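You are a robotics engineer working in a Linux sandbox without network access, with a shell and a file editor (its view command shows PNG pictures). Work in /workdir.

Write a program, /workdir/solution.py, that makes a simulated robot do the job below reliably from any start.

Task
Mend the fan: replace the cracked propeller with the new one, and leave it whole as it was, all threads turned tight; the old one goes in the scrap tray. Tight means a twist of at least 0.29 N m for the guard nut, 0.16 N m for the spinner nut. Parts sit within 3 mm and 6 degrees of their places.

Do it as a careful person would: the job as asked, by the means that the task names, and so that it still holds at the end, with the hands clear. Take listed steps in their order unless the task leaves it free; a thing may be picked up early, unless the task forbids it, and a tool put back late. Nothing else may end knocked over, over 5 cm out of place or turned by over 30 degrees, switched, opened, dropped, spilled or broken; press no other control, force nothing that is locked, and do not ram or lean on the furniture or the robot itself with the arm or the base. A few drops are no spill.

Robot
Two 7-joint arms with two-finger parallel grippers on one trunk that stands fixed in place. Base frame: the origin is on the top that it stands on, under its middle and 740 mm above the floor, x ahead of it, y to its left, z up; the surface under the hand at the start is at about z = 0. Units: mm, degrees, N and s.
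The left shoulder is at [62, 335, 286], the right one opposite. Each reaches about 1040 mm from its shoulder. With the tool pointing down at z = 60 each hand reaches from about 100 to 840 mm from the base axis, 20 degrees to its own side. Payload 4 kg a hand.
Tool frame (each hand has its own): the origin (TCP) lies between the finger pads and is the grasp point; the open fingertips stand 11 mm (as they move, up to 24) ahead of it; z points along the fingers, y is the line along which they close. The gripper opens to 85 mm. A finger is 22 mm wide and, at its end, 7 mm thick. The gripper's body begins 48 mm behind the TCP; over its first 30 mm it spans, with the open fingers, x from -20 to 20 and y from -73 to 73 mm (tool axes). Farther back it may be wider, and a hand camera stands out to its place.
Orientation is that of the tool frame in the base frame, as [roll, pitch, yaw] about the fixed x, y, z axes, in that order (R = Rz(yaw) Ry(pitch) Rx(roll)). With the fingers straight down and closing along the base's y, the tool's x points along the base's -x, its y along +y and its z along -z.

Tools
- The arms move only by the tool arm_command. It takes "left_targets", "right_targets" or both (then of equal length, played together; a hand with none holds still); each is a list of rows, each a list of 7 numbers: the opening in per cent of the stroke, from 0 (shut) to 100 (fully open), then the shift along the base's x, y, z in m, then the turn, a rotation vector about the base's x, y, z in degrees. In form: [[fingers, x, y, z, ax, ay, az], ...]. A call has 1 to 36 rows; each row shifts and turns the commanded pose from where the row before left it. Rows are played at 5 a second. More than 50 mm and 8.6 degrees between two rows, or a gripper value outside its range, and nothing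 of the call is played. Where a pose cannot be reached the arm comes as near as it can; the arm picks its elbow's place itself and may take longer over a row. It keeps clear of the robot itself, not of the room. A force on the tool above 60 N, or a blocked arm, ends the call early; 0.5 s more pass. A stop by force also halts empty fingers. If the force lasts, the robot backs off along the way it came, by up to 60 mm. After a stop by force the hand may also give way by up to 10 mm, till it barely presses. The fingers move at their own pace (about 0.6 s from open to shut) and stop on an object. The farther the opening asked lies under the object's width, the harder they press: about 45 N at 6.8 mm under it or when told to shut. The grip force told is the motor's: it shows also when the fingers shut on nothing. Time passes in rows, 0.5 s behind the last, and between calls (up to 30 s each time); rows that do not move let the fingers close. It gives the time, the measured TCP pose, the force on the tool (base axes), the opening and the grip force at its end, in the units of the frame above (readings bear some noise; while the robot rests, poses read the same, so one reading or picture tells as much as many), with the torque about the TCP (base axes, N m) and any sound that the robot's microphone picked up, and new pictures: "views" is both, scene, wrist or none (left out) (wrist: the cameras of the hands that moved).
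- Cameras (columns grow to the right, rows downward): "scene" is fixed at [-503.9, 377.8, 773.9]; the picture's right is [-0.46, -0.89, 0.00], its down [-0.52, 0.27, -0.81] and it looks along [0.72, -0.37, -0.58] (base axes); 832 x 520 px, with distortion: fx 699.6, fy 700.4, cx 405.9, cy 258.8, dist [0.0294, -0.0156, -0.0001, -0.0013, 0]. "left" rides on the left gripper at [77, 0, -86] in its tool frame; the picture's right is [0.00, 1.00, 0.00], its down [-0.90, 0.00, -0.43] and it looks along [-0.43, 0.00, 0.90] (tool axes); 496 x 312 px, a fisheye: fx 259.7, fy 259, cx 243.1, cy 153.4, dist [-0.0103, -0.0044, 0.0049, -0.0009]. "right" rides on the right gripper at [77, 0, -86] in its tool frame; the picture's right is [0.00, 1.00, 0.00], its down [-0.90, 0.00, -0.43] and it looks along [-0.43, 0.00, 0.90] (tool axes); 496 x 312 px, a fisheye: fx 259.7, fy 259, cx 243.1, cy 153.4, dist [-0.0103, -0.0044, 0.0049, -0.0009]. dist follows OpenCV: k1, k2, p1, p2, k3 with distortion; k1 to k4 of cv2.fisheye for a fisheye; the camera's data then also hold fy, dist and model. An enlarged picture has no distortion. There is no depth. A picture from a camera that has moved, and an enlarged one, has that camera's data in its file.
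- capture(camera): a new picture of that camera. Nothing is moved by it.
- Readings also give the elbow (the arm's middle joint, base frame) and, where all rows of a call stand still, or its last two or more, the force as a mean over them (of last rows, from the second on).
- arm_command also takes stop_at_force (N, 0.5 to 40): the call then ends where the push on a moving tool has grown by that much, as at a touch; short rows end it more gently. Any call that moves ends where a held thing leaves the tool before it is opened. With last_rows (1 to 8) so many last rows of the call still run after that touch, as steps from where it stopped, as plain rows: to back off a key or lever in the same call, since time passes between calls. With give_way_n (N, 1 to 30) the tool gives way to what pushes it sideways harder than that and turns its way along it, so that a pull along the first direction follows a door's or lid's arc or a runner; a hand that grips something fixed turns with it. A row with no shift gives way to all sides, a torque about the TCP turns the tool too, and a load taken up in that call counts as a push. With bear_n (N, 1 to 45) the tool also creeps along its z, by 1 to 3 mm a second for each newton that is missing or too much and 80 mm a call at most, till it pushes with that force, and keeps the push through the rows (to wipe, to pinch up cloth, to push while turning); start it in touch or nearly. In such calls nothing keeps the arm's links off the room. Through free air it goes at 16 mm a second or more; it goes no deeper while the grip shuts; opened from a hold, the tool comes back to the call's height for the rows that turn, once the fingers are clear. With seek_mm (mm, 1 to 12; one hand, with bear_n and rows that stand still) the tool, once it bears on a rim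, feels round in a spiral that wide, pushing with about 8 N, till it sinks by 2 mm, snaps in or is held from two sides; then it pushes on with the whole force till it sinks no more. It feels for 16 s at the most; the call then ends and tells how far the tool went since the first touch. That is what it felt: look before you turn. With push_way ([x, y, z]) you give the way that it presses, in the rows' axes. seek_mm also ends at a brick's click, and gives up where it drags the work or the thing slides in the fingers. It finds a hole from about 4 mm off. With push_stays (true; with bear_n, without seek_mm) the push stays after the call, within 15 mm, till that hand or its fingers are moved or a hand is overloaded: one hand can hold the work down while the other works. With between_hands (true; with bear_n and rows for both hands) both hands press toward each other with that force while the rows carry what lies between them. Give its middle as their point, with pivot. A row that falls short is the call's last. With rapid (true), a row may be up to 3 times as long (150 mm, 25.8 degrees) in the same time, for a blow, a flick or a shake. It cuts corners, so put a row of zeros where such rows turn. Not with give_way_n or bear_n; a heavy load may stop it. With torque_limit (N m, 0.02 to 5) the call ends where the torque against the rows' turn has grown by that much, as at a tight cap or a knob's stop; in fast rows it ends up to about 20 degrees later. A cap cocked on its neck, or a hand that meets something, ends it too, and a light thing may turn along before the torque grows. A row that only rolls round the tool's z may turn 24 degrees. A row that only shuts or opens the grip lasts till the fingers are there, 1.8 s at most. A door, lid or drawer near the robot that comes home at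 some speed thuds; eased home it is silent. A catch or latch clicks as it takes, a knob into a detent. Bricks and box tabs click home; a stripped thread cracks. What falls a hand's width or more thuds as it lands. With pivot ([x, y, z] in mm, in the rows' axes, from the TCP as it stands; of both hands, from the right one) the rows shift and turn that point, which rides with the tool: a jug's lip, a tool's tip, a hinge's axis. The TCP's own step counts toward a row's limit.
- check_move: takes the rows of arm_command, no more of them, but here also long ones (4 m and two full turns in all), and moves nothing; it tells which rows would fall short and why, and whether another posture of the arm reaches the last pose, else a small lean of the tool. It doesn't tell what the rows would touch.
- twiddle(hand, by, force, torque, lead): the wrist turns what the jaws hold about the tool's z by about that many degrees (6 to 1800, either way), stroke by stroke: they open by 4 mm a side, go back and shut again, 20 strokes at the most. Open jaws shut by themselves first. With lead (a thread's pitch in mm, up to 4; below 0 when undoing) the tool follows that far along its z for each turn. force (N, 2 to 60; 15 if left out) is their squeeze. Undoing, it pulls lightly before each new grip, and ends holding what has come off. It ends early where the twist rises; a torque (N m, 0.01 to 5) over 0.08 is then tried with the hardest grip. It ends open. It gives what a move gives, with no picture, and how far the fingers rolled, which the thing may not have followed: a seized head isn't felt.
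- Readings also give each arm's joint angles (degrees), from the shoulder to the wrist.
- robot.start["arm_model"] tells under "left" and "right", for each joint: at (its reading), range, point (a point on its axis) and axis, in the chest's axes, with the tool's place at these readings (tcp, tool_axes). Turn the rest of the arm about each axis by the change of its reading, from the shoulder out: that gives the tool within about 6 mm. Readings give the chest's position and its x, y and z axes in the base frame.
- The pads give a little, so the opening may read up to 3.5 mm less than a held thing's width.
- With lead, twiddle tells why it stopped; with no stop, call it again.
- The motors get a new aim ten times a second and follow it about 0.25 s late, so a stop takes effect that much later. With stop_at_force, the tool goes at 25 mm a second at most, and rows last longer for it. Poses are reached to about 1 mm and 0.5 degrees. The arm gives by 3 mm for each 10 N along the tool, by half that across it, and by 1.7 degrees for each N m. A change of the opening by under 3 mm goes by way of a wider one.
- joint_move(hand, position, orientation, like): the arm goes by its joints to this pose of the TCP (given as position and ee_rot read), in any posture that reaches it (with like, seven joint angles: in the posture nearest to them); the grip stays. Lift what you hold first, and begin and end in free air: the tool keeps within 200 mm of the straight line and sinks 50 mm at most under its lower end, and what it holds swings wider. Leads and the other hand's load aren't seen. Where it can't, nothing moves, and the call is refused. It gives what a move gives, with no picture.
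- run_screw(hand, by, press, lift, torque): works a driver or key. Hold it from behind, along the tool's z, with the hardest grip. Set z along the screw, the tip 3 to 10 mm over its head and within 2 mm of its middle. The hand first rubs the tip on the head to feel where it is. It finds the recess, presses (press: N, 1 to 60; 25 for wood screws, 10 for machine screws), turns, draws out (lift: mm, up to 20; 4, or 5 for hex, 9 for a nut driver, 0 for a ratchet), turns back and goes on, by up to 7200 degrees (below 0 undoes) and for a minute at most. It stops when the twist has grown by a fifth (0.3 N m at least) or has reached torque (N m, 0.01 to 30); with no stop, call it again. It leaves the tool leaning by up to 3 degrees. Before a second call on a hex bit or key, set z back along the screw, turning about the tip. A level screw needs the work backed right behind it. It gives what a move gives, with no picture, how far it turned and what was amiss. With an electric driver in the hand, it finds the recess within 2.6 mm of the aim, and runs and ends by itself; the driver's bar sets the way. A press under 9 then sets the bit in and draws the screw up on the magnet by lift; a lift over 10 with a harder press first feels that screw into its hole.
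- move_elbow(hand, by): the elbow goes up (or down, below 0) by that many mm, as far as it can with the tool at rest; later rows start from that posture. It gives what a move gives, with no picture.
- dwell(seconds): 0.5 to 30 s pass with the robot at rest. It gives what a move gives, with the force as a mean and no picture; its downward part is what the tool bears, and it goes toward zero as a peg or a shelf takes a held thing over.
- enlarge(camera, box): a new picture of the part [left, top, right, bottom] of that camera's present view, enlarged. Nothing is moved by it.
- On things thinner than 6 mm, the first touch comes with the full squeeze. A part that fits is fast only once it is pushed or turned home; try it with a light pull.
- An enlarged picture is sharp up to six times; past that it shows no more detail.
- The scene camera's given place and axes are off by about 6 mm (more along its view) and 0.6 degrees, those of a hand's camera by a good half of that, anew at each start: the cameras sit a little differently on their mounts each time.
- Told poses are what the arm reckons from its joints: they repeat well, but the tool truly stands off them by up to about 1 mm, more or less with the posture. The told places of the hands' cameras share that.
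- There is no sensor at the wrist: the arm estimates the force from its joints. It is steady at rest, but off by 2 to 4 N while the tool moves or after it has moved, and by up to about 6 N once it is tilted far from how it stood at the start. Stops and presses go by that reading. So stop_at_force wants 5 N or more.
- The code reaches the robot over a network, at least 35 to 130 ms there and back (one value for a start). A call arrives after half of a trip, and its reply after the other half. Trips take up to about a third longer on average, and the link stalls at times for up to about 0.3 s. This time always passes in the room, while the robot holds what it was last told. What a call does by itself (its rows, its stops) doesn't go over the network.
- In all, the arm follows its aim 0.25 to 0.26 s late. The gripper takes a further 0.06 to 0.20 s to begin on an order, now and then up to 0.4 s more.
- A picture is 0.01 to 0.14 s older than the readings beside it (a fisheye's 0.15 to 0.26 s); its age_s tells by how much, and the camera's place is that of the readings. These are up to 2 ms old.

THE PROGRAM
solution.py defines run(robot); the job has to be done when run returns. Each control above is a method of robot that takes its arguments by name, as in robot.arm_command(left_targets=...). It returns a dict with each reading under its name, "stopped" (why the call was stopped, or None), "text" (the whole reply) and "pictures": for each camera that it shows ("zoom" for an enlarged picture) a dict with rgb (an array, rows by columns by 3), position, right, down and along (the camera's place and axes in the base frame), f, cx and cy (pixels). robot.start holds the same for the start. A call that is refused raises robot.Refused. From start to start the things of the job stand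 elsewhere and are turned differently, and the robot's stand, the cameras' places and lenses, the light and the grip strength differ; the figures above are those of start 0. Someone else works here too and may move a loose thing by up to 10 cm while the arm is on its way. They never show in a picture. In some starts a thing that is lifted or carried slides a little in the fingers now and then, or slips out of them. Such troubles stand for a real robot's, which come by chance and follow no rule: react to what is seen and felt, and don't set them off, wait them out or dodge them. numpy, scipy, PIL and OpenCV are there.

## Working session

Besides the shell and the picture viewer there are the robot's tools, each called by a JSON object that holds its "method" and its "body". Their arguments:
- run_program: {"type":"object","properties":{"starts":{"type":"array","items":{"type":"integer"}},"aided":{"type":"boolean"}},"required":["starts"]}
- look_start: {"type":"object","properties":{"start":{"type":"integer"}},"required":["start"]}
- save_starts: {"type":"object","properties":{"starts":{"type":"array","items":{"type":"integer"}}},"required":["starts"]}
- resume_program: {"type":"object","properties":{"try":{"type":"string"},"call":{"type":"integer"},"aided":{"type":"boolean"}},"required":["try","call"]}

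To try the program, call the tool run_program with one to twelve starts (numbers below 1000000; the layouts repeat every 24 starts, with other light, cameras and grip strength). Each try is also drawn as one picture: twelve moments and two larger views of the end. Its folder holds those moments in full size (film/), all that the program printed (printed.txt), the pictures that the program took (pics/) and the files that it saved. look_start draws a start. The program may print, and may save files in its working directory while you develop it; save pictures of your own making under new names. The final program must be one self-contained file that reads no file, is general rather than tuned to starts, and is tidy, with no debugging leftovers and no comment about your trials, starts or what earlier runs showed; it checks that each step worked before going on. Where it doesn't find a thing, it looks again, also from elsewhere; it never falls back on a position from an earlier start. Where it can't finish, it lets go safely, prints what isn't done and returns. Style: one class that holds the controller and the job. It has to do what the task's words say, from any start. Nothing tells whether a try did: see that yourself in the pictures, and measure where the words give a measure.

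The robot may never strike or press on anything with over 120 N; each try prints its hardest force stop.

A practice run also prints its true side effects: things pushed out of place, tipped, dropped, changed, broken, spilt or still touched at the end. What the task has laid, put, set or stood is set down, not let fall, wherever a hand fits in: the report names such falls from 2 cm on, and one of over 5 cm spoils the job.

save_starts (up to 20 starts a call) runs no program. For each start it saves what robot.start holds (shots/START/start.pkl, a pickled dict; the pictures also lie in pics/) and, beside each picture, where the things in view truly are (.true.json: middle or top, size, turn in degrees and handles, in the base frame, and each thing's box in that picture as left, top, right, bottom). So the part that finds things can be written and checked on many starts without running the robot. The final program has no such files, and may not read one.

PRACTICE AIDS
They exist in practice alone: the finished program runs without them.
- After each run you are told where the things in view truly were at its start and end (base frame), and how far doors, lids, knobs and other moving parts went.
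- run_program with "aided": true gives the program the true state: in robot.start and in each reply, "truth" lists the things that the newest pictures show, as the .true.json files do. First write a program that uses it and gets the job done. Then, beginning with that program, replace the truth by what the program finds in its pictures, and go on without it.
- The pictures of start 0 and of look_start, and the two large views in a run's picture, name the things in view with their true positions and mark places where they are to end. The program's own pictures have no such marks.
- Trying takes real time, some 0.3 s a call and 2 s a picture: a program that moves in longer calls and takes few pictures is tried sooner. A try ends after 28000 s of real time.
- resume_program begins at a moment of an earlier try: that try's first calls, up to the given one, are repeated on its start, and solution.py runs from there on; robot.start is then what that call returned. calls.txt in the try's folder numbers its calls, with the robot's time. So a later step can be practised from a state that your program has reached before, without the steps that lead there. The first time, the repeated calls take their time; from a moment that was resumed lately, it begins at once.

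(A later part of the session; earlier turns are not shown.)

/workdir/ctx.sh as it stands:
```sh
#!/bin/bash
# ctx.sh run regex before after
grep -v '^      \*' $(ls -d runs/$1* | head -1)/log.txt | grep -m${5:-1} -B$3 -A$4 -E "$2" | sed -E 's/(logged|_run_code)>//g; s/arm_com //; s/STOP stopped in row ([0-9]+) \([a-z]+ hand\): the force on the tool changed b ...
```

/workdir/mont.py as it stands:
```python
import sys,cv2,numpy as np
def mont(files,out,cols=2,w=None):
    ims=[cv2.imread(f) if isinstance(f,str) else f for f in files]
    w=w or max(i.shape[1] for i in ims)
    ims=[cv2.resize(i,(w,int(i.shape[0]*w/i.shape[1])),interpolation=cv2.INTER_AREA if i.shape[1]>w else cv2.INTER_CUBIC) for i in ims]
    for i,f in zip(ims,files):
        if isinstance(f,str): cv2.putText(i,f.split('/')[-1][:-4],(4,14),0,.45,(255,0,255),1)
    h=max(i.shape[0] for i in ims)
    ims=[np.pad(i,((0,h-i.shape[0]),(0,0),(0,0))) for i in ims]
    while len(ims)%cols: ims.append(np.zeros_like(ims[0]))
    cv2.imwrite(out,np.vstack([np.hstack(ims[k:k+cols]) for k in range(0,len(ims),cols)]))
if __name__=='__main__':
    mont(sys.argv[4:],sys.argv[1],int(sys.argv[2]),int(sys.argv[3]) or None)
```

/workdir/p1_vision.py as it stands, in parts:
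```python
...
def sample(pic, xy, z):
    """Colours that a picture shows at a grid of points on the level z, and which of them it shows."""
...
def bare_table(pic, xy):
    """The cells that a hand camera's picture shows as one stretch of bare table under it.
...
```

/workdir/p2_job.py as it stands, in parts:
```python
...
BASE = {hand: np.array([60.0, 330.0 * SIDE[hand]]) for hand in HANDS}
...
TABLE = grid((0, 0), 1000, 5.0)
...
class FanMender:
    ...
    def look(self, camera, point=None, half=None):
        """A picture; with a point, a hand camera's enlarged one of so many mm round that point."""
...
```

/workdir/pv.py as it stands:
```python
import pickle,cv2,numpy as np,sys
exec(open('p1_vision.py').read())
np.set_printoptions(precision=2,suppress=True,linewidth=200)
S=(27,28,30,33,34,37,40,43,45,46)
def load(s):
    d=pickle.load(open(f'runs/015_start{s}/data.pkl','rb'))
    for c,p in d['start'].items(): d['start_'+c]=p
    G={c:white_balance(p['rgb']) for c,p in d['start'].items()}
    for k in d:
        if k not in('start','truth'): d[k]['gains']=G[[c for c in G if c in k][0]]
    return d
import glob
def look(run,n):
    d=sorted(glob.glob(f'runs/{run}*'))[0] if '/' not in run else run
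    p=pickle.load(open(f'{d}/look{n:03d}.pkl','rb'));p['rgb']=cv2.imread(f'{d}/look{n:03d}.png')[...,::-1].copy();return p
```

{"method": "run_program", "body": {"starts": [1,10,13,21,4,6,7,16], "aided": true}}

```text
start 1: the program ran to its end; ended at 728 s after 364 calls; force stops 0; side effects: none; picture: runs/028_start1/film.png
truly, at the start (base frame, mm): lower wire guard middle [160.0, 50.0, 90.0], turned -90.0 degrees; new propeller middle [109.0, -158.0, 13.0], turned -149.0 degrees; domed wire guard middle [160.0, 50.0, 137.0], turned -90.0 degrees; guard nut middle [160.0, 50.0, 79.0], turned -90.0 degrees; spinner nut middle [160.0, 50.0, 135.0], turned -90.0 degrees; rim pin middle [232.0, -22.0, 111.0], turned -90.0 degrees; rim pin middle [232.0, 122.0, 111.0], turned -90.0 degrees; rim pin middle [88.0, 122.0, 111.0], turned -90.0 degrees; rim pin middle [88.0, -22.0, 111.0], turned -90.0 degrees; cracked propeller middle [157.0, 45.0, 107.0], turned -90.0 degrees; scrap top [356.0, -193.0, 4.0], turned -80.0 degrees; leaflet middle [413.0, 228.0, 133.0], turned -80.0 degrees; scrap tray middle [356.0, -193.0, 15.0], turned -80.0 degrees
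truly, at the end (base frame, mm): lower wire guard middle [160.0, 50.0, 90.0], turned -90.0 degrees; new propeller middle [109.0, -158.0, 13.0], turned -149.0 degrees; domed wire guard middle [121.0, 471.0, 33.0], turned 158.0 degrees; guard nut middle [160.0, 50.0, 79.0], turned -90.0 degrees; spinner nut middle [160.0, 50.0, 135.0], turned -90.0 degrees; rim pin middle [215.0, 216.0, 14.0], turned -121.0 degrees; rim pin middle [540.0, -164.0, 14.0], turned -56.0 degrees; rim pin middle [536.0, -114.0, 14.0], turned 55.0 degrees; rim pin middle [321.0, -390.0, 14.0], turned -148.0 degrees; cracked propeller middle [157.0, 45.0, 107.0], turned -90.0 degrees; scrap top [356.0, -193.0, 4.0], turned -80.0 degrees; leaflet middle [414.0, 228.0, 133.0], turned -80.0 degrees; scrap tray middle [356.0, -193.0, 15.0], turned -80.0 degrees
take the dome off: the dome slipped from the fingers
recover the dome: the dome is not in sight
recover the dome: the dome is not in sight
recover the dome: the dome is not in sight
recover the dome: the dome is not in sight
Not done: recover the dome and what follows. Not on the fan: new propeller, dome, pin 1, pin 2, pin 3, pin 4.
calls 364 pics 115 t 727.6 dev drops 1

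start 10: the program ran to its end; ended at 1083 s after 513 calls; force stops 13, the hardest at 93 N; side effects: fa spinner on the floor; picture: runs/028_start10/film.png
truly, at the start (base frame, mm): lower wire guard middle [160.0, 150.0, 90.0], turned -90.0 degrees; new propeller middle [54.0, -158.0, 13.0], turned 100.0 degrees; domed wire guard middle [160.0, 150.0, 137.0], turned -90.0 degrees; guard nut middle [160.0, 150.0, 79.0], turned -90.0 degrees; spinner nut middle [160.0, 150.0, 135.0], turned -90.0 degrees; rim pin middle [232.0, 78.0, 111.0], turned -90.0 degrees; rim pin middle [232.0, 222.0, 111.0], turned -90.0 degrees; rim pin middle [88.0, 222.0, 111.0], turned -90.0 degrees; rim pin middle [88.0, 78.0, 111.0], turned -90.0 degrees; cracked propeller middle [157.0, 145.0, 107.0], turned -90.0 degrees; scrap top [281.0, -162.0, 4.0], turned -78.0 degrees; leaflet middle [417.0, 476.0, 133.0], turned -81.0 degrees
truly, at the end (base frame, mm): lower wire guard middle [160.0, 150.0, 90.0], turned -90.0 degrees; new propeller middle [54.0, -158.0, 13.0], turned 100.0 degrees; thrust washer middle [406.0, 147.0, 3.0], turned -146.0 degrees; domed wire guard middle [125.0, 591.0, 33.0], turned 47.0 degrees; guard nut middle [160.0, 150.0, 79.0], turned -90.0 degrees; rim pin middle [390.0, 81.0, 14.0], turned -174.0 degrees; rim pin middle [265.0, 277.0, 14.0], turned -49.0 degrees; rim pin middle [341.0, 136.0, 14.0], turned -61.0 degrees; rim pin middle [331.0, 46.0, 14.0], turned -126.0 degrees; cracked propeller middle [276.0, -165.0, 17.0], turned -131.0 degrees; scrap top [281.0, -162.0, 4.0], turned -78.0 degrees; leaflet middle [417.0, 476.0, 133.0], turned -81.0 degrees
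take the spinner nut off: the spinner nut slipped from the fingers
recover the spinner nut: the right arm did not get through
set the spinner nut down: the spinner nut slipped from the fingers
recover the spinner nut: the spinner nut is not in sight
recover the spinner nut: the spinner nut is not in sight
recover the spinner nut: the spinner nut is not in sight
recover the spinner nut: the spinner nut is not in sight
Not done: recover the spinner nut and what follows. Not on the fan: new propeller, washer, spinner nut, dome, pin 1, pin 2, pin 3, pin 4.
calls 513 pics 109 t 1083.2 dev drops 2

start 13: the program ran to its end; ended at 1253 s after 520 calls; force stops 0; side effects: none; picture: runs/028_start13/film.png
truly, at the start (base frame, mm): lower wire guard middle [160.0, -150.0, 90.0], turned -90.0 degrees; new propeller middle [-12.0, -175.0, 13.0], turned -122.0 degrees; domed wire guard middle [160.0, -150.0, 137.0], turned -90.0 degrees; guard nut middle [160.0, -150.0, 79.0], turned -90.0 degrees; spinner nut middle [160.0, -150.0, 135.0], turned -90.0 degrees; rim pin middle [232.0, -222.0, 111.0], turned -90.0 degrees; rim pin middle [232.0, -78.0, 111.0], turned -90.0 degrees; rim pin middle [88.0, -78.0, 111.0], turned -90.0 degrees; rim pin middle [88.0, -222.0, 111.0], turned -90.0 degrees; cracked propeller middle [157.0, -155.0, 107.0], turned -90.0 degrees; scrap top [238.0, -338.0, 4.0], turned -82.0 degrees; leaflet middle [455.0, 185.0, 133.0], turned -101.0 degrees
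truly, at the end (base frame, mm): lower wire guard middle [160.0, -150.0, 90.0], turned -90.0 degrees; new propeller middle [163.0, -154.0, 107.0], turned -27.0 degrees; domed wire guard middle [160.0, -150.0, 137.0], turned -90.0 degrees; guard nut middle [160.0, -150.0, 79.0], turned -101.0 degrees; spinner nut middle [160.0, -150.0, 135.0], turned 93.0 degrees; rim pin middle [232.0, -222.0, 111.0], turned -90.0 degrees; rim pin middle [232.0, -78.0, 111.0], turned -105.0 degrees; rim pin middle [88.0, -78.0, 111.0], turned -90.0 degrees; rim pin middle [88.0, -222.0, 111.0], turned -90.0 degrees; cracked propeller middle [233.0, -342.0, 17.0], turned -142.0 degrees; scrap top [238.0, -338.0, 4.0], turned -82.0 degrees; leaflet middle [455.0, 185.0, 133.0], turned -101.0 degrees; scrap tray middle [238.0, -338.0, 15.0], turned -82.0 degrees
take the spinner nut off: the spinner nut slipped from the fingers
recover the spinner nut: the spinner nut slipped from the fingers
put the spinner nut on: the spinner nut slipped from the fingers
recover the spinner nut: the spinner nut is not in sight
The fan is mended.
calls 520 pics 79 t 1252.5 dev drops 2

start 21: the program ran to its end; ended at 640 s after 403 calls; force stops 0; side effects: fa front on the floor; picture: runs/028_start21/film.png
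truly, at the start (base frame, mm): lower wire guard middle [190.0, -100.0, 90.0], turned 90.0 degrees; new propeller middle [367.0, -159.0, 13.0], turned -75.0 degrees; domed wire guard middle [190.0, -100.0, 137.0], turned 90.0 degrees; guard nut middle [190.0, -100.0, 79.0], turned 90.0 degrees; spinner nut middle [190.0, -100.0, 135.0], turned 90.0 degrees; rim pin middle [118.0, -28.0, 111.0], turned 90.0 degrees; rim pin middle [118.0, -172.0, 111.0], turned 90.0 degrees; rim pin middle [262.0, -172.0, 111.0], turned 90.0 degrees; rim pin middle [262.0, -28.0, 111.0], turned 90.0 degrees; cracked propeller middle [193.0, -95.0, 107.0], turned 90.0 degrees; scrap top [197.0, 125.0, 4.0], turned 67.0 degrees; scrap tray middle [197.0, 125.0, 15.0], turned 67.0 degrees
truly, at the end (base frame, mm): lower wire guard middle [190.0, -100.0, 90.0], turned 90.0 degrees; new propeller middle [388.0, -124.0, 13.0], turned -64.0 degrees; domed wire guard middle [610.0, -389.0, -707.0], turned -164.0 degrees; guard nut middle [190.0, -100.0, 79.0], turned 90.0 degrees; spinner nut middle [190.0, -100.0, 135.0], turned 90.0 degrees; rim pin middle [255.0, -224.0, 8.0], turned 52.0 degrees; rim pin middle [245.0, -276.0, 14.0], turned -28.0 degrees; rim pin middle [24.0, -529.0, 8.0], turned -128.0 degrees; rim pin middle [370.0, -46.0, 14.0], turned 129.0 degrees; cracked propeller middle [185.0, -97.0, 107.0], turned 178.0 degrees; scrap top [197.0, 125.0, 4.0], turned 67.0 degrees
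take the dome off: the dome slipped from the fingers
put the dome on: the dome slipped from the fingers
put the dome on: the dome slipped from the fingers
recover the dome: the fingers did not shut on the dome
recover the dome: the fingers did not shut on the dome
recover the dome: the fingers did not shut on the dome
recover the dome: the fingers did not shut on the dome
recover the dome: the fingers did not shut on the dome
recover the dome: the fingers did not shut on the dome
recover the dome: the fingers did not shut on the dome
recover the dome: the fingers did not shut on the dome
Not done: recover the dome and what follows. Not on the fan: new propeller, dome, pin 1, pin 2, pin 3, pin 4.
calls 403 pics 98 t 639.4 dev drops 3

start 4: the program ran to its end; ended at 2258 s after 1065 calls; force stops 0; side effects: none; picture: runs/028_start4/film.png
truly, at the start (base frame, mm): lower wire guard middle [160.0, 50.0, 90.0], turned -90.0 degrees; new propeller middle [50.0, -190.0, 13.0], turned 102.0 degrees; domed wire guard middle [160.0, 50.0, 137.0], turned -90.0 degrees; guard nut middle [160.0, 50.0, 79.0], turned -90.0 degrees; spinner nut middle [160.0, 50.0, 135.0], turned -90.0 degrees; rim pin middle [232.0, -22.0, 111.0], turned -90.0 degrees; rim pin middle [232.0, 122.0, 111.0], turned -90.0 degrees; rim pin middle [88.0, 122.0, 111.0], turned -90.0 degrees; rim pin middle [88.0, -22.0, 111.0], turned -90.0 degrees; cracked propeller middle [157.0, 45.0, 107.0], turned -90.0 degrees; scrap top [287.0, -172.0, 4.0], turned -61.0 degrees; leaflet middle [492.0, 298.0, 133.0], turned -92.0 degrees; scrap tray middle [287.0, -172.0, 15.0], turned -61.0 degrees
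truly, at the end (base frame, mm): lower wire guard middle [160.0, 50.0, 90.0], turned -90.0 degrees; new propeller middle [155.0, 53.0, 107.0], turned 179.0 degrees; thrust washer middle [320.0, 160.0, 3.0], turned -15.0 degrees; domed wire guard middle [231.0, 536.0, 33.0], turned 31.0 degrees; guard nut middle [160.0, 50.0, 79.0], turned -106.0 degrees; spinner nut middle [468.0, 636.0, 9.0], turned 163.0 degrees; rim pin middle [309.0, 67.0, 14.0], turned -61.0 degrees; rim pin middle [285.0, 256.0, 14.0], turned -36.0 degrees; rim pin middle [243.0, 175.0, 14.0], turned -5.0 degrees; rim pin middle [226.0, 221.0, 14.0], turned -62.0 degrees; cracked propeller middle [275.0, -173.0, 17.0], turned -131.0 degrees; scrap top [281.0, -172.0, 4.0], turned -62.0 degrees; leaflet middle [492.0, 298.0, 133.0], turned -92.0 degrees
take the spinner nut off: the spinner nut slipped from the fingers
recover the spinner nut: the spinner nut is not in sight
put the spinner nut on: the spinner nut slipped from the fingers
recover the spinner nut: the spinner nut is not in sight
take the new propeller off: there is no place for the new propeller
set the new propeller down: there is no place for the new propeller
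set the new propeller down: there is no place for the new propeller
set the new propeller down: there is no place for the new propeller
set the new propeller down: there is no place for the new propeller
set the new propeller down: there is no place for the new propeller
set the new propeller down: there is no place for the new propeller
set the new propeller down: there is no place for the new propeller
set the new propeller down: there is no place for the new propeller
let go: there is no place for the new propeller
Not done: set the new propeller down and what follows. Not on the fan: new propeller, washer, spinner nut, dome, pin 1, pin 2, pin 3, pin 4.
calls 1065 pics 176 t 2257.9 dev drops 2

start 6: the program ran to its end; ended at 527 s after 302 calls; force stops 0; side effects: fa pin0 on the floor; fa front was dropped, not set down; picture: runs/028_start6/film.png
truly, at the start (base frame, mm): lower wire guard middle [160.0, -150.0, 90.0], turned -90.0 degrees; new propeller middle [51.0, -520.0, 13.0], turned 23.0 degrees; domed wire guard middle [160.0, -150.0, 137.0], turned -90.0 degrees; guard nut middle [160.0, -150.0, 79.0], turned -90.0 degrees; spinner nut middle [160.0, -150.0, 135.0], turned -90.0 degrees; rim pin middle [232.0, -222.0, 111.0], turned -90.0 degrees; rim pin middle [232.0, -78.0, 111.0], turned -90.0 degrees; rim pin middle [88.0, -78.0, 111.0], turned -90.0 degrees; rim pin middle [88.0, -222.0, 111.0], turned -90.0 degrees; cracked propeller middle [157.0, -155.0, 107.0], turned -90.0 degrees; scrap top [345.0, -422.0, 4.0], turned -63.0 degrees; leaflet middle [428.0, -18.0, 133.0], turned -102.0 degrees; scrap tray middle [345.0, -422.0, 15.0], turned -63.0 degrees
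truly, at the end (base frame, mm): lower wire guard middle [160.0, -150.0, 90.0], turned -90.0 degrees; new propeller middle [51.0, -520.0, 13.0], turned 23.0 degrees; domed wire guard middle [329.0, 370.0, 33.0], turned -4.0 degrees; guard nut middle [160.0, -150.0, 79.0], turned -90.0 degrees; spinner nut middle [160.0, -150.0, 135.0], turned -90.0 degrees; rim pin middle [288.0, 208.0, 7.0], turned 32.0 degrees; rim pin middle [272.0, -195.0, 8.0], turned -158.0 degrees; rim pin middle [38.0, 133.0, 6.0], turned -117.0 degrees; cracked propeller middle [157.0, -155.0, 107.0], turned -91.0 degrees; scrap top [345.0, -422.0, 4.0], turned -63.0 degrees; scrap tray middle [345.0, -422.0, 15.0], turned -63.0 degrees
take the dome off: the dome slipped from the fingers
put the dome on: the dome slipped from the fingers
take the dome off: the dome slipped from the fingers
take the dome off: the dome slipped from the fingers
recover the dome: the dome slipped from the fingers
put the dome on: the dome slipped from the fingers
recover the dome: the fingers did not shut on the dome
recover the dome: the dome slipped from the fingers
The fan is mended.
calls 302 pics 51 t 527.2 dev drops 5

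start 7: the program ran to its end; ended at 731 s after 290 calls; force stops 0; side effects: none; picture: runs/028_start7/film.png
truly, at the start (base frame, mm): lower wire guard middle [160.0, -150.0, 90.0], turned -90.0 degrees; new propeller middle [45.0, -524.0, 13.0], turned 136.0 degrees; thrust washer middle [160.0, -150.0, 123.0], turned -90.0 degrees; domed wire guard middle [160.0, -150.0, 137.0], turned -90.0 degrees; guard nut middle [160.0, -150.0, 79.0], turned -90.0 degrees; spinner nut middle [160.0, -150.0, 135.0], turned -90.0 degrees; rim pin middle [232.0, -222.0, 111.0], turned -90.0 degrees; rim pin middle [232.0, -78.0, 111.0], turned -90.0 degrees; rim pin middle [88.0, -78.0, 111.0], turned -90.0 degrees; rim pin middle [88.0, -222.0, 111.0], turned -90.0 degrees; cracked propeller middle [157.0, -155.0, 107.0], turned -90.0 degrees; scrap top [261.0, -354.0, 4.0], turned -93.0 degrees; leaflet middle [472.0, 61.0, 133.0], turned -78.0 degrees; scrap tray middle [261.0, -354.0, 15.0], turned -93.0 degrees
truly, at the end (base frame, mm): lower wire guard middle [160.0, -150.0, 90.0], turned -90.0 degrees; new propeller middle [45.0, -524.0, 13.0], turned 136.0 degrees; thrust washer middle [160.0, -150.0, 123.0], turned -90.0 degrees; domed wire guard middle [196.0, 171.0, 33.0], turned -76.0 degrees; guard nut middle [160.0, -150.0, 79.0], turned -90.0 degrees; spinner nut middle [492.0, -402.0, 9.0], turned 137.0 degrees; rim pin middle [336.0, -171.0, 14.0], turned -91.0 degrees; rim pin middle [291.0, -21.0, 14.0], turned -12.0 degrees; rim pin middle [221.0, 21.0, 14.0], turned 12.0 degrees; rim pin middle [151.0, 30.0, 14.0], turned -88.0 degrees; cracked propeller middle [157.0, -155.0, 107.0], turned -90.0 degrees; scrap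 top [261.0, -354.0, 4.0], turned -93.0 degrees; scrap tray middle [261.0, -354.0, 15.0], turned -93.0 degrees
take the spinner nut off: the spinner nut slipped from the fingers
recover the spinner nut: the left arm did not get through
recover the spinner nut: the left arm did not get through
recover the spinner nut: the left arm did not get through
recover the spinner nut: the left arm did not get through
recover the spinner nut: the left arm did not get through
recover the spinner nut: the left arm did not get through
recover the spinner nut: the left arm did not get through
recover the spinner nut: the left arm did not get through
Not done: recover the spinner nut and what follows. Not on the fan: new propeller, spinner nut, dome, pin 1, pin 2, pin 3, pin 4.
calls 290 pics 60 t 730.6 dev drops 1

start 16: the program ran to its end; ended at 445 s after 257 calls; force stops 0; side effects: fa front was dropped, not set down; picture: runs/028_start16/film.png
truly, at the start (base frame, mm): lower wire guard middle [160.0, 150.0, 90.0], turned -90.0 degrees; new propeller middle [-9.0, -162.0, 13.0], turned -137.0 degrees; domed wire guard middle [160.0, 150.0, 137.0], turned -90.0 degrees; guard nut middle [160.0, 150.0, 79.0], turned -90.0 degrees; spinner nut middle [160.0, 150.0, 135.0], turned -90.0 degrees; rim pin middle [232.0, 78.0, 111.0], turned -90.0 degrees; rim pin middle [232.0, 222.0, 111.0], turned -90.0 degrees; rim pin middle [88.0, 222.0, 111.0], turned -90.0 degrees; rim pin middle [88.0, 78.0, 111.0], turned -90.0 degrees; cracked propeller middle [157.0, 145.0, 107.0], turned -90.0 degrees; scrap top [217.0, -98.0, 4.0], turned -95.0 degrees; leaflet middle [454.0, 375.0, 133.0], turned -103.0 degrees; scrap tray middle [217.0, -98.0, 15.0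], turned -95.0 degrees
truly, at the end (base frame, mm): lower wire guard middle [160.0, 150.0, 90.0], turned -90.0 degrees; new propeller middle [-9.0, -162.0, 13.0], turned -137.0 degrees; domed wire guard middle [258.0, 349.0, 33.0], turned -21.0 degrees; guard nut middle [160.0, 150.0, 79.0], turned -90.0 degrees; spinner nut middle [160.0, 150.0, 135.0], turned -90.0 degrees; rim pin middle [417.0, -39.0, 14.0], turned 174.0 degrees; rim pin middle [451.0, 21.0, 14.0], turned -108.0 degrees; rim pin middle [386.0, 34.0, 14.0], turned -87.0 degrees; rim pin middle [332.0, 75.0, 14.0], turned 176.0 degrees; cracked propeller middle [158.0, 145.0, 107.0], turned -83.0 degrees; scrap top [214.0, -99.0, 4.0], turned -95.0 degrees; leaflet middle [475.0, 371.0, 133.0], turned -100.0 degrees
take the dome off: the dome slipped from the fingers
put the dome on: the dome slipped from the fingers
put the dome on: the dome slipped from the fingers
put the dome on: the dome slipped from the fingers
put the dome on: the dome slipped from the fingers
The fan is mended.
calls 257 pics 49 t 444.6 dev drops 5
```

```bash
cd /workdir; ./sm.sh 028_start10 130 330; ./sm.sh 028_start7 130 330 | head -30
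```

```text
##### dev drop of spinner nut row 19
!!!!! the spinner nut slipped from the fingers
== recover the spinner nut call 135
   located spinner nut ('left', ([301.9 , 137.16,  20.31])) | true ['[304, 140, 9] 5 t180']
    151 l fetch>grip  p [305.6, 135.2, 26.0] r [179.8, 19.8, -8.9] w 28.7 q [24, 42, -9, 114, -3, 43, -21]  
   put spinner nut [480.47   4.24] bias None astray {'spinner nut'}
== recover the spinner nut call 160
   located spinner nut ('left', ([473.08,  -3.45,  13.44])) | true ['[477, -2, 9] -100 t180']
    179 l fetch>grip  p [469.2, -8.8, 23.7] r [179.7, -49.9, 51.3] w 29.2 q [68, 65, 8, 75, 40, 70, -138]  
   put spinner nut [ 505.64 -105.45] bias None astray {'spinner nut'}
== recover the spinner nut call 188
   located spinner nut ('right', ([517.26, -89.15,  15.81])) | true ['[517, -87, 9] 83 t180']
    206 r fetch>grip  p [512.0, -83.6, 23.6] r [-180.0, -50.3, -32.3] w 28.7 q [84, 65, 43, 106, 32, 23, -124]  
   put spinner nut [490.45 115.41] bias None astray {'spinner nut'}
== recover the spinner nut call 215
   located spinner nut ('left', ([481.82, 128.96,  14.3 ])) | true ['[483, 130, 9] 51 t180']
    231 l fetch>grip  p [476.9, 122.0, 23.5] r [179.8, -50.3, 49.5] w 29.9 q [55, 57, -2, 101, 62, 60, -156]  
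   put spinner nut [395.39  10.13] bias None astray {'spinner nut'}
== recover the spinner nut call 240
   located spinner nut ('left', ([379.34,   1.07,  14.46])) | true ['[382, 2, 9] 46 t180']
    259 l fetch>grip  p [377.6, -5.4, 23.5] r [179.7, -50.1, 59.5] w 28.7 q [61, 66, -17, 77, 50, 86, -159]  
   put spinner nut [450.36 -70.86] bias None astray {'spinner nut'}
== recover the spinner nut call 268
   located spinner nut ('right', ([460.18, -58.28,  16.63])) | true ['[460, -57, 9] -139 t180']
    287 r fetch>grip  p [456.6, -53.8, 23.5] r [-179.9, -49.9, -55.9] w 29.6 q [79, 65, 32, 86, 19, 57, -128]  
   put spinner nut [ 366.36 -400.38] bias None astray {'spinner nut'}
== recover the spinner nut call 297
   located spinner nut ('right', ([ 356.17, -417.84,   15.82])) | true ['[357, -416, 9] -10 t180']
    311 r fetch>grip  p [354.0, -411.4, 21.3] r [-179.9, -60.3, -76.7] w 28.7 q [70, 73, 43, 133, 33, 18, -153]  
!!!!! the right arm did not get through
== set the spinner nut down call 314
##### dev drop of spinner nut row 0
!!!!! the spinner nut slipped from the fingers
== recover the spinner nut call 318
##### dev drop of spinner nut row 9
!!!!! the spinner nut slipped from the fingers
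== recover the spinner nut call 139
   located spinner nut ('left', ([ 268.26, -146.65,   15.07])) | true ['[271, -147, 9] 150 t180']
    156 r fetch>grip  p [274.0, -151.5, 23.9] r [180.0, -50.2, 146.4] w 29.5 q [-8, 58, -21, 112, -18, 53, 153]  
   put spinner nut [ 501.1  -309.86] bias None astray {'spinner nut'}
== recover the spinner nut call 166
   located spinner nut ('right', ([ 497.04, -294.27,   15.85])) | true ['[497, -294, 9] -63 t180']
    183 r fetch>grip  p [494.2, -300.3, 21.7] r [179.9, -60.1, 64.8] w 29.5 q [-63, 73, -42, 115, -46, 25, 151]  
   put spinner nut [ 494.75 -425.79] bias None astray {'spinner nut'}
== recover the spinner nut call 192
   located spinner nut ('right', ([ 493.39, -402.78,   18.15])) | true ['[492, -402, 9] 137 t180']
    205 l logged>recover>fetch>fly  p [442.7, -181.4, 339.9] r [-179.6, -0.3, -24.6] w 57.1 q [53, 59, 0, 3, 1, 118, -28]  ['left : row 19 (row 19: joint 6 at its end (1 is at the shoulder); short by 30.0 mm and 1.0 degrees)']
!!!!! the left arm did not get through
== recover the spinner nut call 205
   located spinner nut ('right', ([ 492.56, -402.51,   16.09])) | true ['[492, -402, 9] 137 t180']
    217 l logged>recover>fetch>fly  p [442.3, -180.9, 340.8] r [179.9, 0.1, -25.2] w 57.1 q [53, 59, 0, 3, -1, 118, -28]  ['left : row 19 (row 19: joint 4, 6 at its end (1 is at the shoulder); short by 29.0 mm and 1.0 degrees)']
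!!!!! the left arm did not get through
== recover the spinner nut call 217
   located spinner nut ('right', ([ 493.06, -402.38,   16.79])) | true ['[492, -402, 9] 137 t180']
    229 l logged>recover>fetch>fly  p [442.6, -180.7, 341.6] r [179.8, 0.0, -24.4] w 57.1 q [53, 58, 0, 4, 0, 117, -29]  ['left : row 19 (row 19: joint 6 at its end (1 is at the shoulder); short by 30.0 mm and 1.0 degrees)']
!!!!! the left arm did not get through
== recover the spinner nut call 229
   located spinner nut ('right', ([ 492.1 , -402.31,   14.92])) | true ['[492, -402, 9] 137 t180']
    241 l logged>recover>fetch>fly  p [442.3, -180.4, 340.9] r [-179.9, 0.0, -25.1] w 57.1 q [53, 58, 0, 4, 0, 117, -28]  ['left : row 19 (row 19: joint 6 at its end (1 is at the shoulder); short by 29.0 mm and 1.0 degrees)']
!!!!! the left arm did not get through
== recover the spinner nut call 241
   located spinner nut ('right', ([ 492.15, -402.71,   16.4 ])) | true ['[492, -402, 9] 137 t180']
    253 l logged>recover>fetch>fly  p [441.4, -181.5, 341.0] r [179.8, 0.1, -25.2] w 57.1 q [53, 58, 0, 4, 0, 117, -28]  ['left : row 19 (row 19: joint 6 at its end (1 is at the shoulder); short by 29.0 mm and 1.0 degrees)']
!!!!! the left arm did not get through
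```

```bash
cd /workdir && ./ctx.sh 028_start10 'did not get through' 18 10 | cut -c1-260; grep -n -i "force on the tool\|blocked" runs/028_start10/log.txt | grep -v "as was asked" | cut -c1-330
```

```text
302 enlarge right look>look pic 44
   located spinner nut ('right',array([ 356.17,-417.84,  15.82]))
303 t=713.2 r look_out>fly  p [300.1,-400.1,318.8] r [-179.8,-12.3,-15.9] F [-0.5,2.3,0.0] w 85.2  
304 enlarge right look>look pic 45
305 t=715.1 r rise>move  p [300.1,-400.7,323.0] r [-179.7,-12.2,-16.1] F [0.3,1.4,0.1] w 57.1  
306 t=717.9 r recover>fetch>fly  p [329.9,-313.3,199.7] r [-179.6,0.0,-76.4] F [0.7,2.8,-0.2] w 57.1  
307 t=720.6 r settle>move  p [330.8,-314.4,76.2] r [-179.8,-60.2,-76.2] F [0.6,3.8,-1.8] w 57.1  
308 t=721.5 r settle>move  p [330.7,-314.5,77.3] r [-179.8,-60.1,-76.7] F [0.7,3.2,-1.8] w 57.1  
309 t=727.1 r advance>move {'saf': 6} p [354.8,-413.0,19.4] r [-179.9,-60.1,-76.7] F [0.8,4.5,-1.3] w 57.1 TOUCH25 
310 t=728.1 r recover>fetch>move  p [354.6,-411.5,20.1] r [-179.8,-60.1,-76.7] F [1.0,4.1,-1.5] w 57.1  
311 t=729.4 r close_on>grip  p [354.0,-411.4,21.3] r [-179.9,-60.3,-76.7] F [0.9,4.4,0.6] w 28.7  
   load spinner nut [-1.07 -0.   28.3 ] foot [ 360.15 -434.66    6.35]
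312 t=732.6 r recover>fetch>move  p [331.5,-314.5,77.7] r [-179.8,-60.1,-76.8] F [1.7,3.3,-2.4] w 28.7  
      + held [-7.3 -0.2 10.8] tilt 180 at [333.0,-320.0,66.0]
313 t=735.0 r recover>fetch>move  p [332.0,-314.2,200.7] r [179.9,-0.2,-76.6] F [0.6,0.8,-0.3] w 28.7  
      + held [-7.5  0.3 10.7] tilt 120 at [330.0,-307.0,190.0]
314 t=738.2 r put_down>fly  p [359.0,-599.5,330.6] r [-175.0,-4.2,-126.5] F [1.2,2.4,0.6] w 28.7 STOP stopped in row 13 (right hand): the force on the tool passed its limit at 65 N (the readings are from after the stop); the comma
      + held [-8.2  0.2 11.1] tilt 124 at [364.0,-594.0,319.0]
!!!!! the right arm did not get through
===== set the spinner nut down wall 11474 t 738.2 call 314
315 t=739.2 r fly>move  p [358.4,-598.8,336.0] r [-175.0,-3.9,-126.4] F [-0.7,3.0,0.3] w 28.7  
      + held [-7.3  0.1 10.6] tilt 123 at [363.0,-594.0,325.0]
##### dev drop of spinner nut row 0
317 t=742.1 r put_down>put_down>fly  p [360.4,-605.2,332.1] r [-173.8,-6.2,-128.4] F [0.5,2.0,0.0] w 0.0 STOP dev drop 
      + held [-139.7   28.7 1052.2] tilt 90 at [443.0,-638.0,-726.0]
318 t=743.6 r check_load>grip  p [360.4,-605.1,332.1] r [-173.8,-6.2,-128.4] F [0.3,1.8,0.0] w 58.0  
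!!!!! the spinner nut slipped from the fingers
===== recover the spinner nut wall 11480 t 743.6 call 318
319 t=744.7 r fly>move  p [360.3,-605.3,343.7] r [-173.8,-6.2,-128.4] F [0.1,2.8,-0.8] w 84.8  
493:314 t=738.2 arm_com r fetch>put_down>put_down>fly  p [359.0, -599.5, 330.6] r [-175.0, -4.2, -126.5] F [1.2, 2.4, 0.6] w 28.7 q [4, 11, 53, 94, -6, 73, -77] STOP stopped in row 13 (right hand): the force on the tool passed its limit at 65 N (the readings are from after the stop); the commanded pose is now the m 
506:320 t=746.0 arm_com r locate>locate>look_out>fly  p [344.7, -595.4, 339.8] r [-173.0, -13.7, -111.5] F [-0.7, 6.1, -2.8] w 84.8 q [12, 3, 49, 100, 10, 67, -77] STOP stopped in row 4 (right hand): the force on the tool passed its limit at 93 N (the readings are from after the stop); the commanded pose is now the me 
508:322 t=748.2 arm_com r locate>locate>look_out>fly  p [326.9, -597.3, 342.9] r [-172.6, -11.3, -104.9] F [-1.1, 2.7, 0.8] w 84.8 q [7, 0, 47, 102, 8, 67, -67] STOP stopped in row 3 (right hand): the force on the tool passed its limit at 71 N (the readings are from after the stop); the commanded pose is now the me 
509:323 t=750.3 arm_com r locate>locate>look_out>fly  p [180.6, -596.0, 323.9] r [-179.8, -10.0, -113.5] F [1.0, 3.3, 0.4] w 84.8 q [-2, -12, 46, 112, 18, 73, -71] STOP stopped in row 7 (right hand): the force on the tool passed its limit at 60 N (the readings are from after the stop); the commanded pose is now the me 
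615:395 t=873.6 arm_com r locate>locate>look_out>fly  p [343.1, -598.4, 337.5] r [-178.1, -15.1, -89.6] F [0.7, 5.2, 2.4] w 85.2 q [-4, 3, 33, 100, 10, 67, -56] STOP stopped in row 20 (right hand): the force on the tool passed its limit at 76 N (the readings are from after the stop); the commanded pose is now the m 
617:397 t=875.7 arm_com r locate>locate>look_out>fly  p [349.7, -602.8, 338.9] r [-177.8, -15.9, -88.7] F [3.8, 3.7, 2.5] w 85.2 q [-2, 3, 35, 100, 10, 66, -55] STOP stopped in row 3 (right hand): the force on the tool passed its limit at 82 N (the readings are from after the stop); the commanded pose is now the me 
619:399 t=879.0 arm_com r locate>locate>look_out>fly  p [178.5, -593.0, 328.8] r [178.8, -9.3, -110.4] F [1.1, 3.5, 1.3] w 85.2 q [-14, -9, 37, 110, 15, 74, -64] STOP stopped in row 8 (right hand): the force on the tool passed its limit at 63 N (the readings are from after the stop); the commanded pose is now the me 
672:434 t=943.4 arm_com r locate>locate>look_out>fly  p [361.1, -592.6, 334.0] r [-178.2, -11.4, -88.3] F [1.3, 6.0, 0.5] w 85.2 q [-17, 6, 21, 97, 6, 69, -53] STOP stopped in row 15 (right hand): the force on the tool passed its limit at 84 N (the readings are from after the stop); the commanded pose is now the m 
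674:436 t=945.5 arm_com r locate>locate>look_out>fly  p [364.1, -597.9, 338.7] r [-177.1, -12.3, -90.2] F [-1.1, 3.3, 0.4] w 85.2 q [-16, 6, 22, 96, 6, 69, -54] STOP stopped in row 3 (right hand): the force on the tool passed its limit at 67 N (the readings are from after the stop); the commanded pose is now the me 
676:438 t=948.7 arm_com r locate>locate>look_out>fly  p [182.6, -599.1, 332.5] r [-179.2, -11.8, -110.3] F [0.9, 2.5, -0.1] w 85.2 q [-25, -9, 26, 111, 15, 72, -63] STOP stopped in row 8 (right hand): the force on the tool passed its limit at 60 N (the readings are from after the stop); the commanded pose is now the me 
729:473 t=1011.9 arm_com r locate>locate>look_out>fly  p [365.0, -596.1, 333.0] r [-176.8, -11.7, -91.0] F [-0.8, 2.9, -2.2] w 84.8 q [-34, 6, 1, 96, 8, 68, -58] STOP stopped in row 15 (right hand): the force on the tool passed its limit at 71 N (the readings are from after the stop); the commanded pose is now the m 
731:475 t=1014.1 arm_com r locate>locate>look_out>fly  p [366.5, -598.1, 339.0] r [-176.5, -12.9, -91.0] F [0.3, 3.3, -0.2] w 85.2 q [-33, 6, 2, 96, 9, 68, -58] STOP stopped in row 3 (right hand): the force on the tool passed its limit at 68 N (the readings are from after the stop); the commanded pose is now the me 
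```

```bash
cd /workdir && ls runs/028_start10 | grep -v "look\|state" | head; ls runs/028_start10/film | head -20; cat > t15.py <<'E'
from pv import *
import sys
exec(open('p2_job.py').read())
run,n=sys.argv[1],sys.argv[2]
st=pickle.load(open(glob.glob(f'runs/{run}*')[0]+f'/state{int(n):04d}.pkl','rb'))
im=np.dstack([st['bare']*160+np.clip(st['room'],0,90)]*3).astype(np.uint8)
def px(p): return tuple(((np.array(p[:2])-TABLE[0,0])/5).astype(int).tolist())
for k,v in st['where'].items(): cv2.circle(im,px(v),3,(0,0,255),-1)
cv2.circle(im,px(st['fan']),22,(0,255,0),1)
for b in BASE.values(): cv2.circle(im,px(b),10,(255,0,0),1)
fy=round(st['fan'][1]/50)*50
cv2.rectangle(im,px((-100,fy-700)),px((620,fy+800)),(0,255,255),1)
im=np.transpose(im,(1,0,2))[::-1,::-1][40:260]
cv2.imwrite('m.png',cv2.resize(im,None,fx=2.5,fy=2.5,interpolation=0))
E
python3 t15.py 028_start10 314; cp m.png m2.png; python3 mont.py m.png 2 700 m2.png runs/028_start10/look001.png runs/028_start10/look004.png runs/028_start10/look005.png
```

```text
calls.txt
film
film.png
log.txt
pics
printed.txt
solution.py
00_0s.png
01_17s.png
02_59s.png
03_82s.png
04_121s.png
05_152s.png
06_315s.png
07_443s.png
08_619s.png
09_770s.png
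10_1003s.png
11_1083s.png
```

View /workdir/m.png

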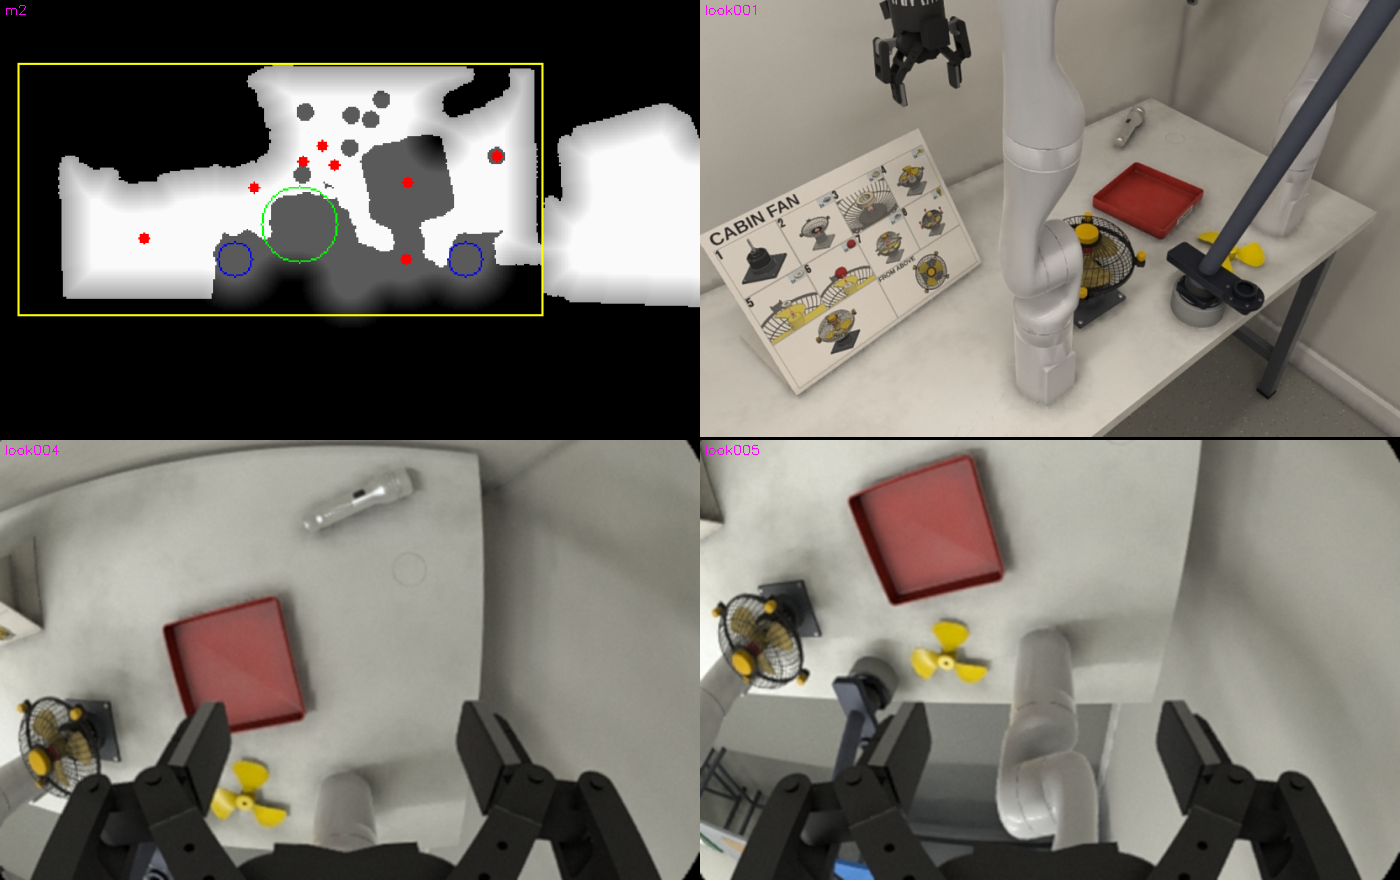

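```bash
cd /workdir && cat > t16.py <<'E'
from pv import *
import sys
exec(open('p2_job.py').read())
for d in sorted(glob.glob('runs/0[12]*')):
    fs=sorted(glob.glob(d+'/state*.pkl'))
    if len(fs)<5: continue
    try: st=pickle.load(open(fs[4],'rb'))
    except Exception as e: print(d,'x'); continue
    b=st.get('bare')
    if b is None or b.shape!=TABLE.shape[:2]: continue
    fy=round(st['fan'][1]/50)*50
    P=TABLE[b]
    print(d[5:],fy,'x',P[:,0].min(),P[:,0].max(),'y-fy',P[:,1].min()-fy,P[:,1].max()-fy,'LEAK' if P[:,0].max()>640 or P[:,1].min()-fy<-720 or P[:,1].max()-fy>820 or P[:,0].min()<-120 else '')
E
python3 t16.py; grep -l "passed its limit" runs/*/log.txt
```

```text
016_start0 50 x -60.0 620.0 y-fy -695.0 685.0 
019_start0 50 x -60.0 620.0 y-fy -695.0 685.0 
020_start27 50 x -65.0 635.0 y-fy -690.0 685.0 
020_start28 50 x -65.0 620.0 y-fy -685.0 690.0 
020_start30 -150 x -60.0 625.0 y-fy -685.0 685.0 
020_start45 -100 x -265.0 415.0 y-fy -680.0 690.0 LEAK
022_start50 50 x -60.0 620.0 y-fy -685.0 690.0 
022_start54 -150 x -60.0 625.0 y-fy -680.0 690.0 
022_start55 -150 x -60.0 620.0 y-fy -680.0 695.0 
022_start57 -50 x -55.0 620.0 y-fy -680.0 685.0 
022_start61 -150 x -55.0 620.0 y-fy -685.0 690.0 
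022_start64 150 x -85.0 635.0 y-fy -1150.0 685.0 LEAK
022_start67 -150 x -50.0 620.0 y-fy -690.0 685.0 
022_start70 150 x -85.0 620.0 y-fy -1150.0 685.0 LEAK
023_start45 -100 x -265.0 415.0 y-fy -680.0 690.0 LEAK
023_start54 -150 x -60.0 625.0 y-fy -680.0 690.0 
023_start57 -50 x -60.0 620.0 y-fy -680.0 680.0 
023_start64 150 x -60.0 635.0 y-fy -690.0 680.0 
024_start27 50 x -60.0 620.0 y-fy -690.0 680.0 
024_start30 -150 x -55.0 620.0 y-fy -685.0 685.0 
024_start40 150 x -55.0 625.0 y-fy -690.0 680.0 
024_start57 -50 x -60.0 620.0 y-fy -675.0 685.0 
025_start27 50 x -65.0 625.0 y-fy -690.0 680.0 
025_start30 -150 x -60.0 620.0 y-fy -685.0 685.0 
025_start40 150 x -60.0 625.0 y-fy -685.0 675.0 
025_start57 -50 x -60.0 620.0 y-fy -675.0 685.0 
026_start28 50 x -65.0 615.0 y-fy -685.0 685.0 
026_start33 -50 x -60.0 615.0 y-fy -690.0 685.0 
026_start50 50 x -60.0 620.0 y-fy -685.0 685.0 
026_start55 -150 x -60.0 620.0 y-fy -680.0 695.0 
026_start61 -150 x -55.0 620.0 y-fy -680.0 690.0 
026_start67 -150 x -50.0 620.0 y-fy -690.0 680.0 
026_start70 150 x -55.0 615.0 y-fy -680.0 680.0 
026_start71 50 x -60.0 625.0 y-fy -680.0 690.0 
027_start1 50 x -65.0 615.0 y-fy -675.0 675.0 
027_start10 150 x -45.0 615.0 y-fy -785.0 680.0 LEAK
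027_start13 -150 x -55.0 620.0 y-fy -680.0 700.0 
027_start16 150 x -60.0 615.0 y-fy -690.0 680.0 
027_start21 -100 x -255.0 415.0 y-fy -685.0 695.0 LEAK
027_start4 50 x -60.0 620.0 y-fy -685.0 690.0 
027_start6 -150 x -60.0 615.0 y-fy -685.0 685.0 
027_start7 -150 x -55.0 620.0 y-fy -685.0 690.0 
028_start1 50 x -65.0 615.0 y-fy -675.0 680.0 
028_start10 150 x -75.0 615.0 y-fy -1150.0 685.0 LEAK
028_start13 -150 x -50.0 620.0 y-fy -680.0 690.0 
028_start16 150 x -55.0 615.0 y-fy -685.0 680.0 
028_start21 -100 x -255.0 415.0 y-fy -685.0 700.0 LEAK
028_start4 50 x -60.0 620.0 y-fy -680.0 690.0 
028_start6 -150 x -55.0 625.0 y-fy -685.0 685.0 
028_start7 -150 x -55.0 620.0 y-fy -695.0 690.0 
runs/021_start30/log.txt
runs/022_start64/log.txt
runs/022_start70/log.txt
runs/028_start10/log.txt
```

```bash
cd /workdir && for r in 021_start30 022_start64 022_start70; do grep "passed its limit" runs/$r/log.txt | cut -c1-260 | head -3; done; python3 - <<'E'
from pv import *
exec(open('p2_job.py').read())
tiles=[]
for run in ('028_start10','022_start64','027_start10','022_start70'):
    row=[]
    for n in (4,5):
        p=look(run,n)
        b=bare_table(p,TABLE)
        rgb=sample(p,TABLE,0)[0]
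        im=np.clip(rgb,0,255).astype(np.uint8)[...,::-1].copy()
        im[b,1]=np.clip(im[b,1].astype(int)+40,0,255)
        im=np.transpose(im,(1,0,2))[::-1,::-1][50:240,160:400]
        row.append(cv2.resize(im,None,fx=1.4,fy=1.4))
    tiles.append(np.vstack(row))
cv2.imwrite('m.png',np.hstack(tiles))
E
```

```text
7 t=29.8 arm_com r _run_module_as_main>_run_code>swing  p [558.5, -532.6, 403.6] r [175.6, -4.4, -25.1] F [-2.3, -3.2, -0.5] w 85.3 q [-6, 30, 30, 50, -11, 97, 4] STOP stopped in row 19 (right hand): the force on the tool passed its limit at 61 N (the readings
172 t=525.8 arm_com r put_down>put_down>fly>swing  p [326.5, -593.6, 323.2] r [180.0, -0.2, -45.0] F [-1.1, 0.5, -1.3] w 22.0 q [-21, 9, 29, 94, -4, 77, 5] STOP stopped in row 8 (right hand): the force on the tool passed its limit at 60 N (the readings are fro
173 t=527.1 arm_com r put_down>put_down>fly>swing  p [326.3, -609.1, 318.3] r [176.1, -4.7, -43.0] F [0.4, -0.7, -1.7] w 22.0 q [-18, 8, 29, 97, 0, 71, 4] STOP stopped in row 3 (right hand): the force on the tool passed its limit at 61 N (the readings are from
155 t=308.1 arm_com r put_down>put_down>fly>swing  p [239.8, -591.6, 359.9] r [177.7, -2.0, -54.7] F [-0.3, -0.8, -0.2] w 40.4 q [-24, -2, 28, 98, 3, 81, -2] STOP stopped in row 7 (right hand): the force on the tool passed its limit at 67 N (the readings are f
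157 t=310.2 arm_com r put_down>put_down>fly>swing  p [236.6, -601.6, 358.7] r [175.1, -5.4, -52.5] F [-0.9, -0.1, -1.1] w 40.4 q [-22, -4, 28, 101, 7, 78, -3] STOP stopped in row 3 (right hand): the force on the tool passed its limit at 64 N (the readings are 
```

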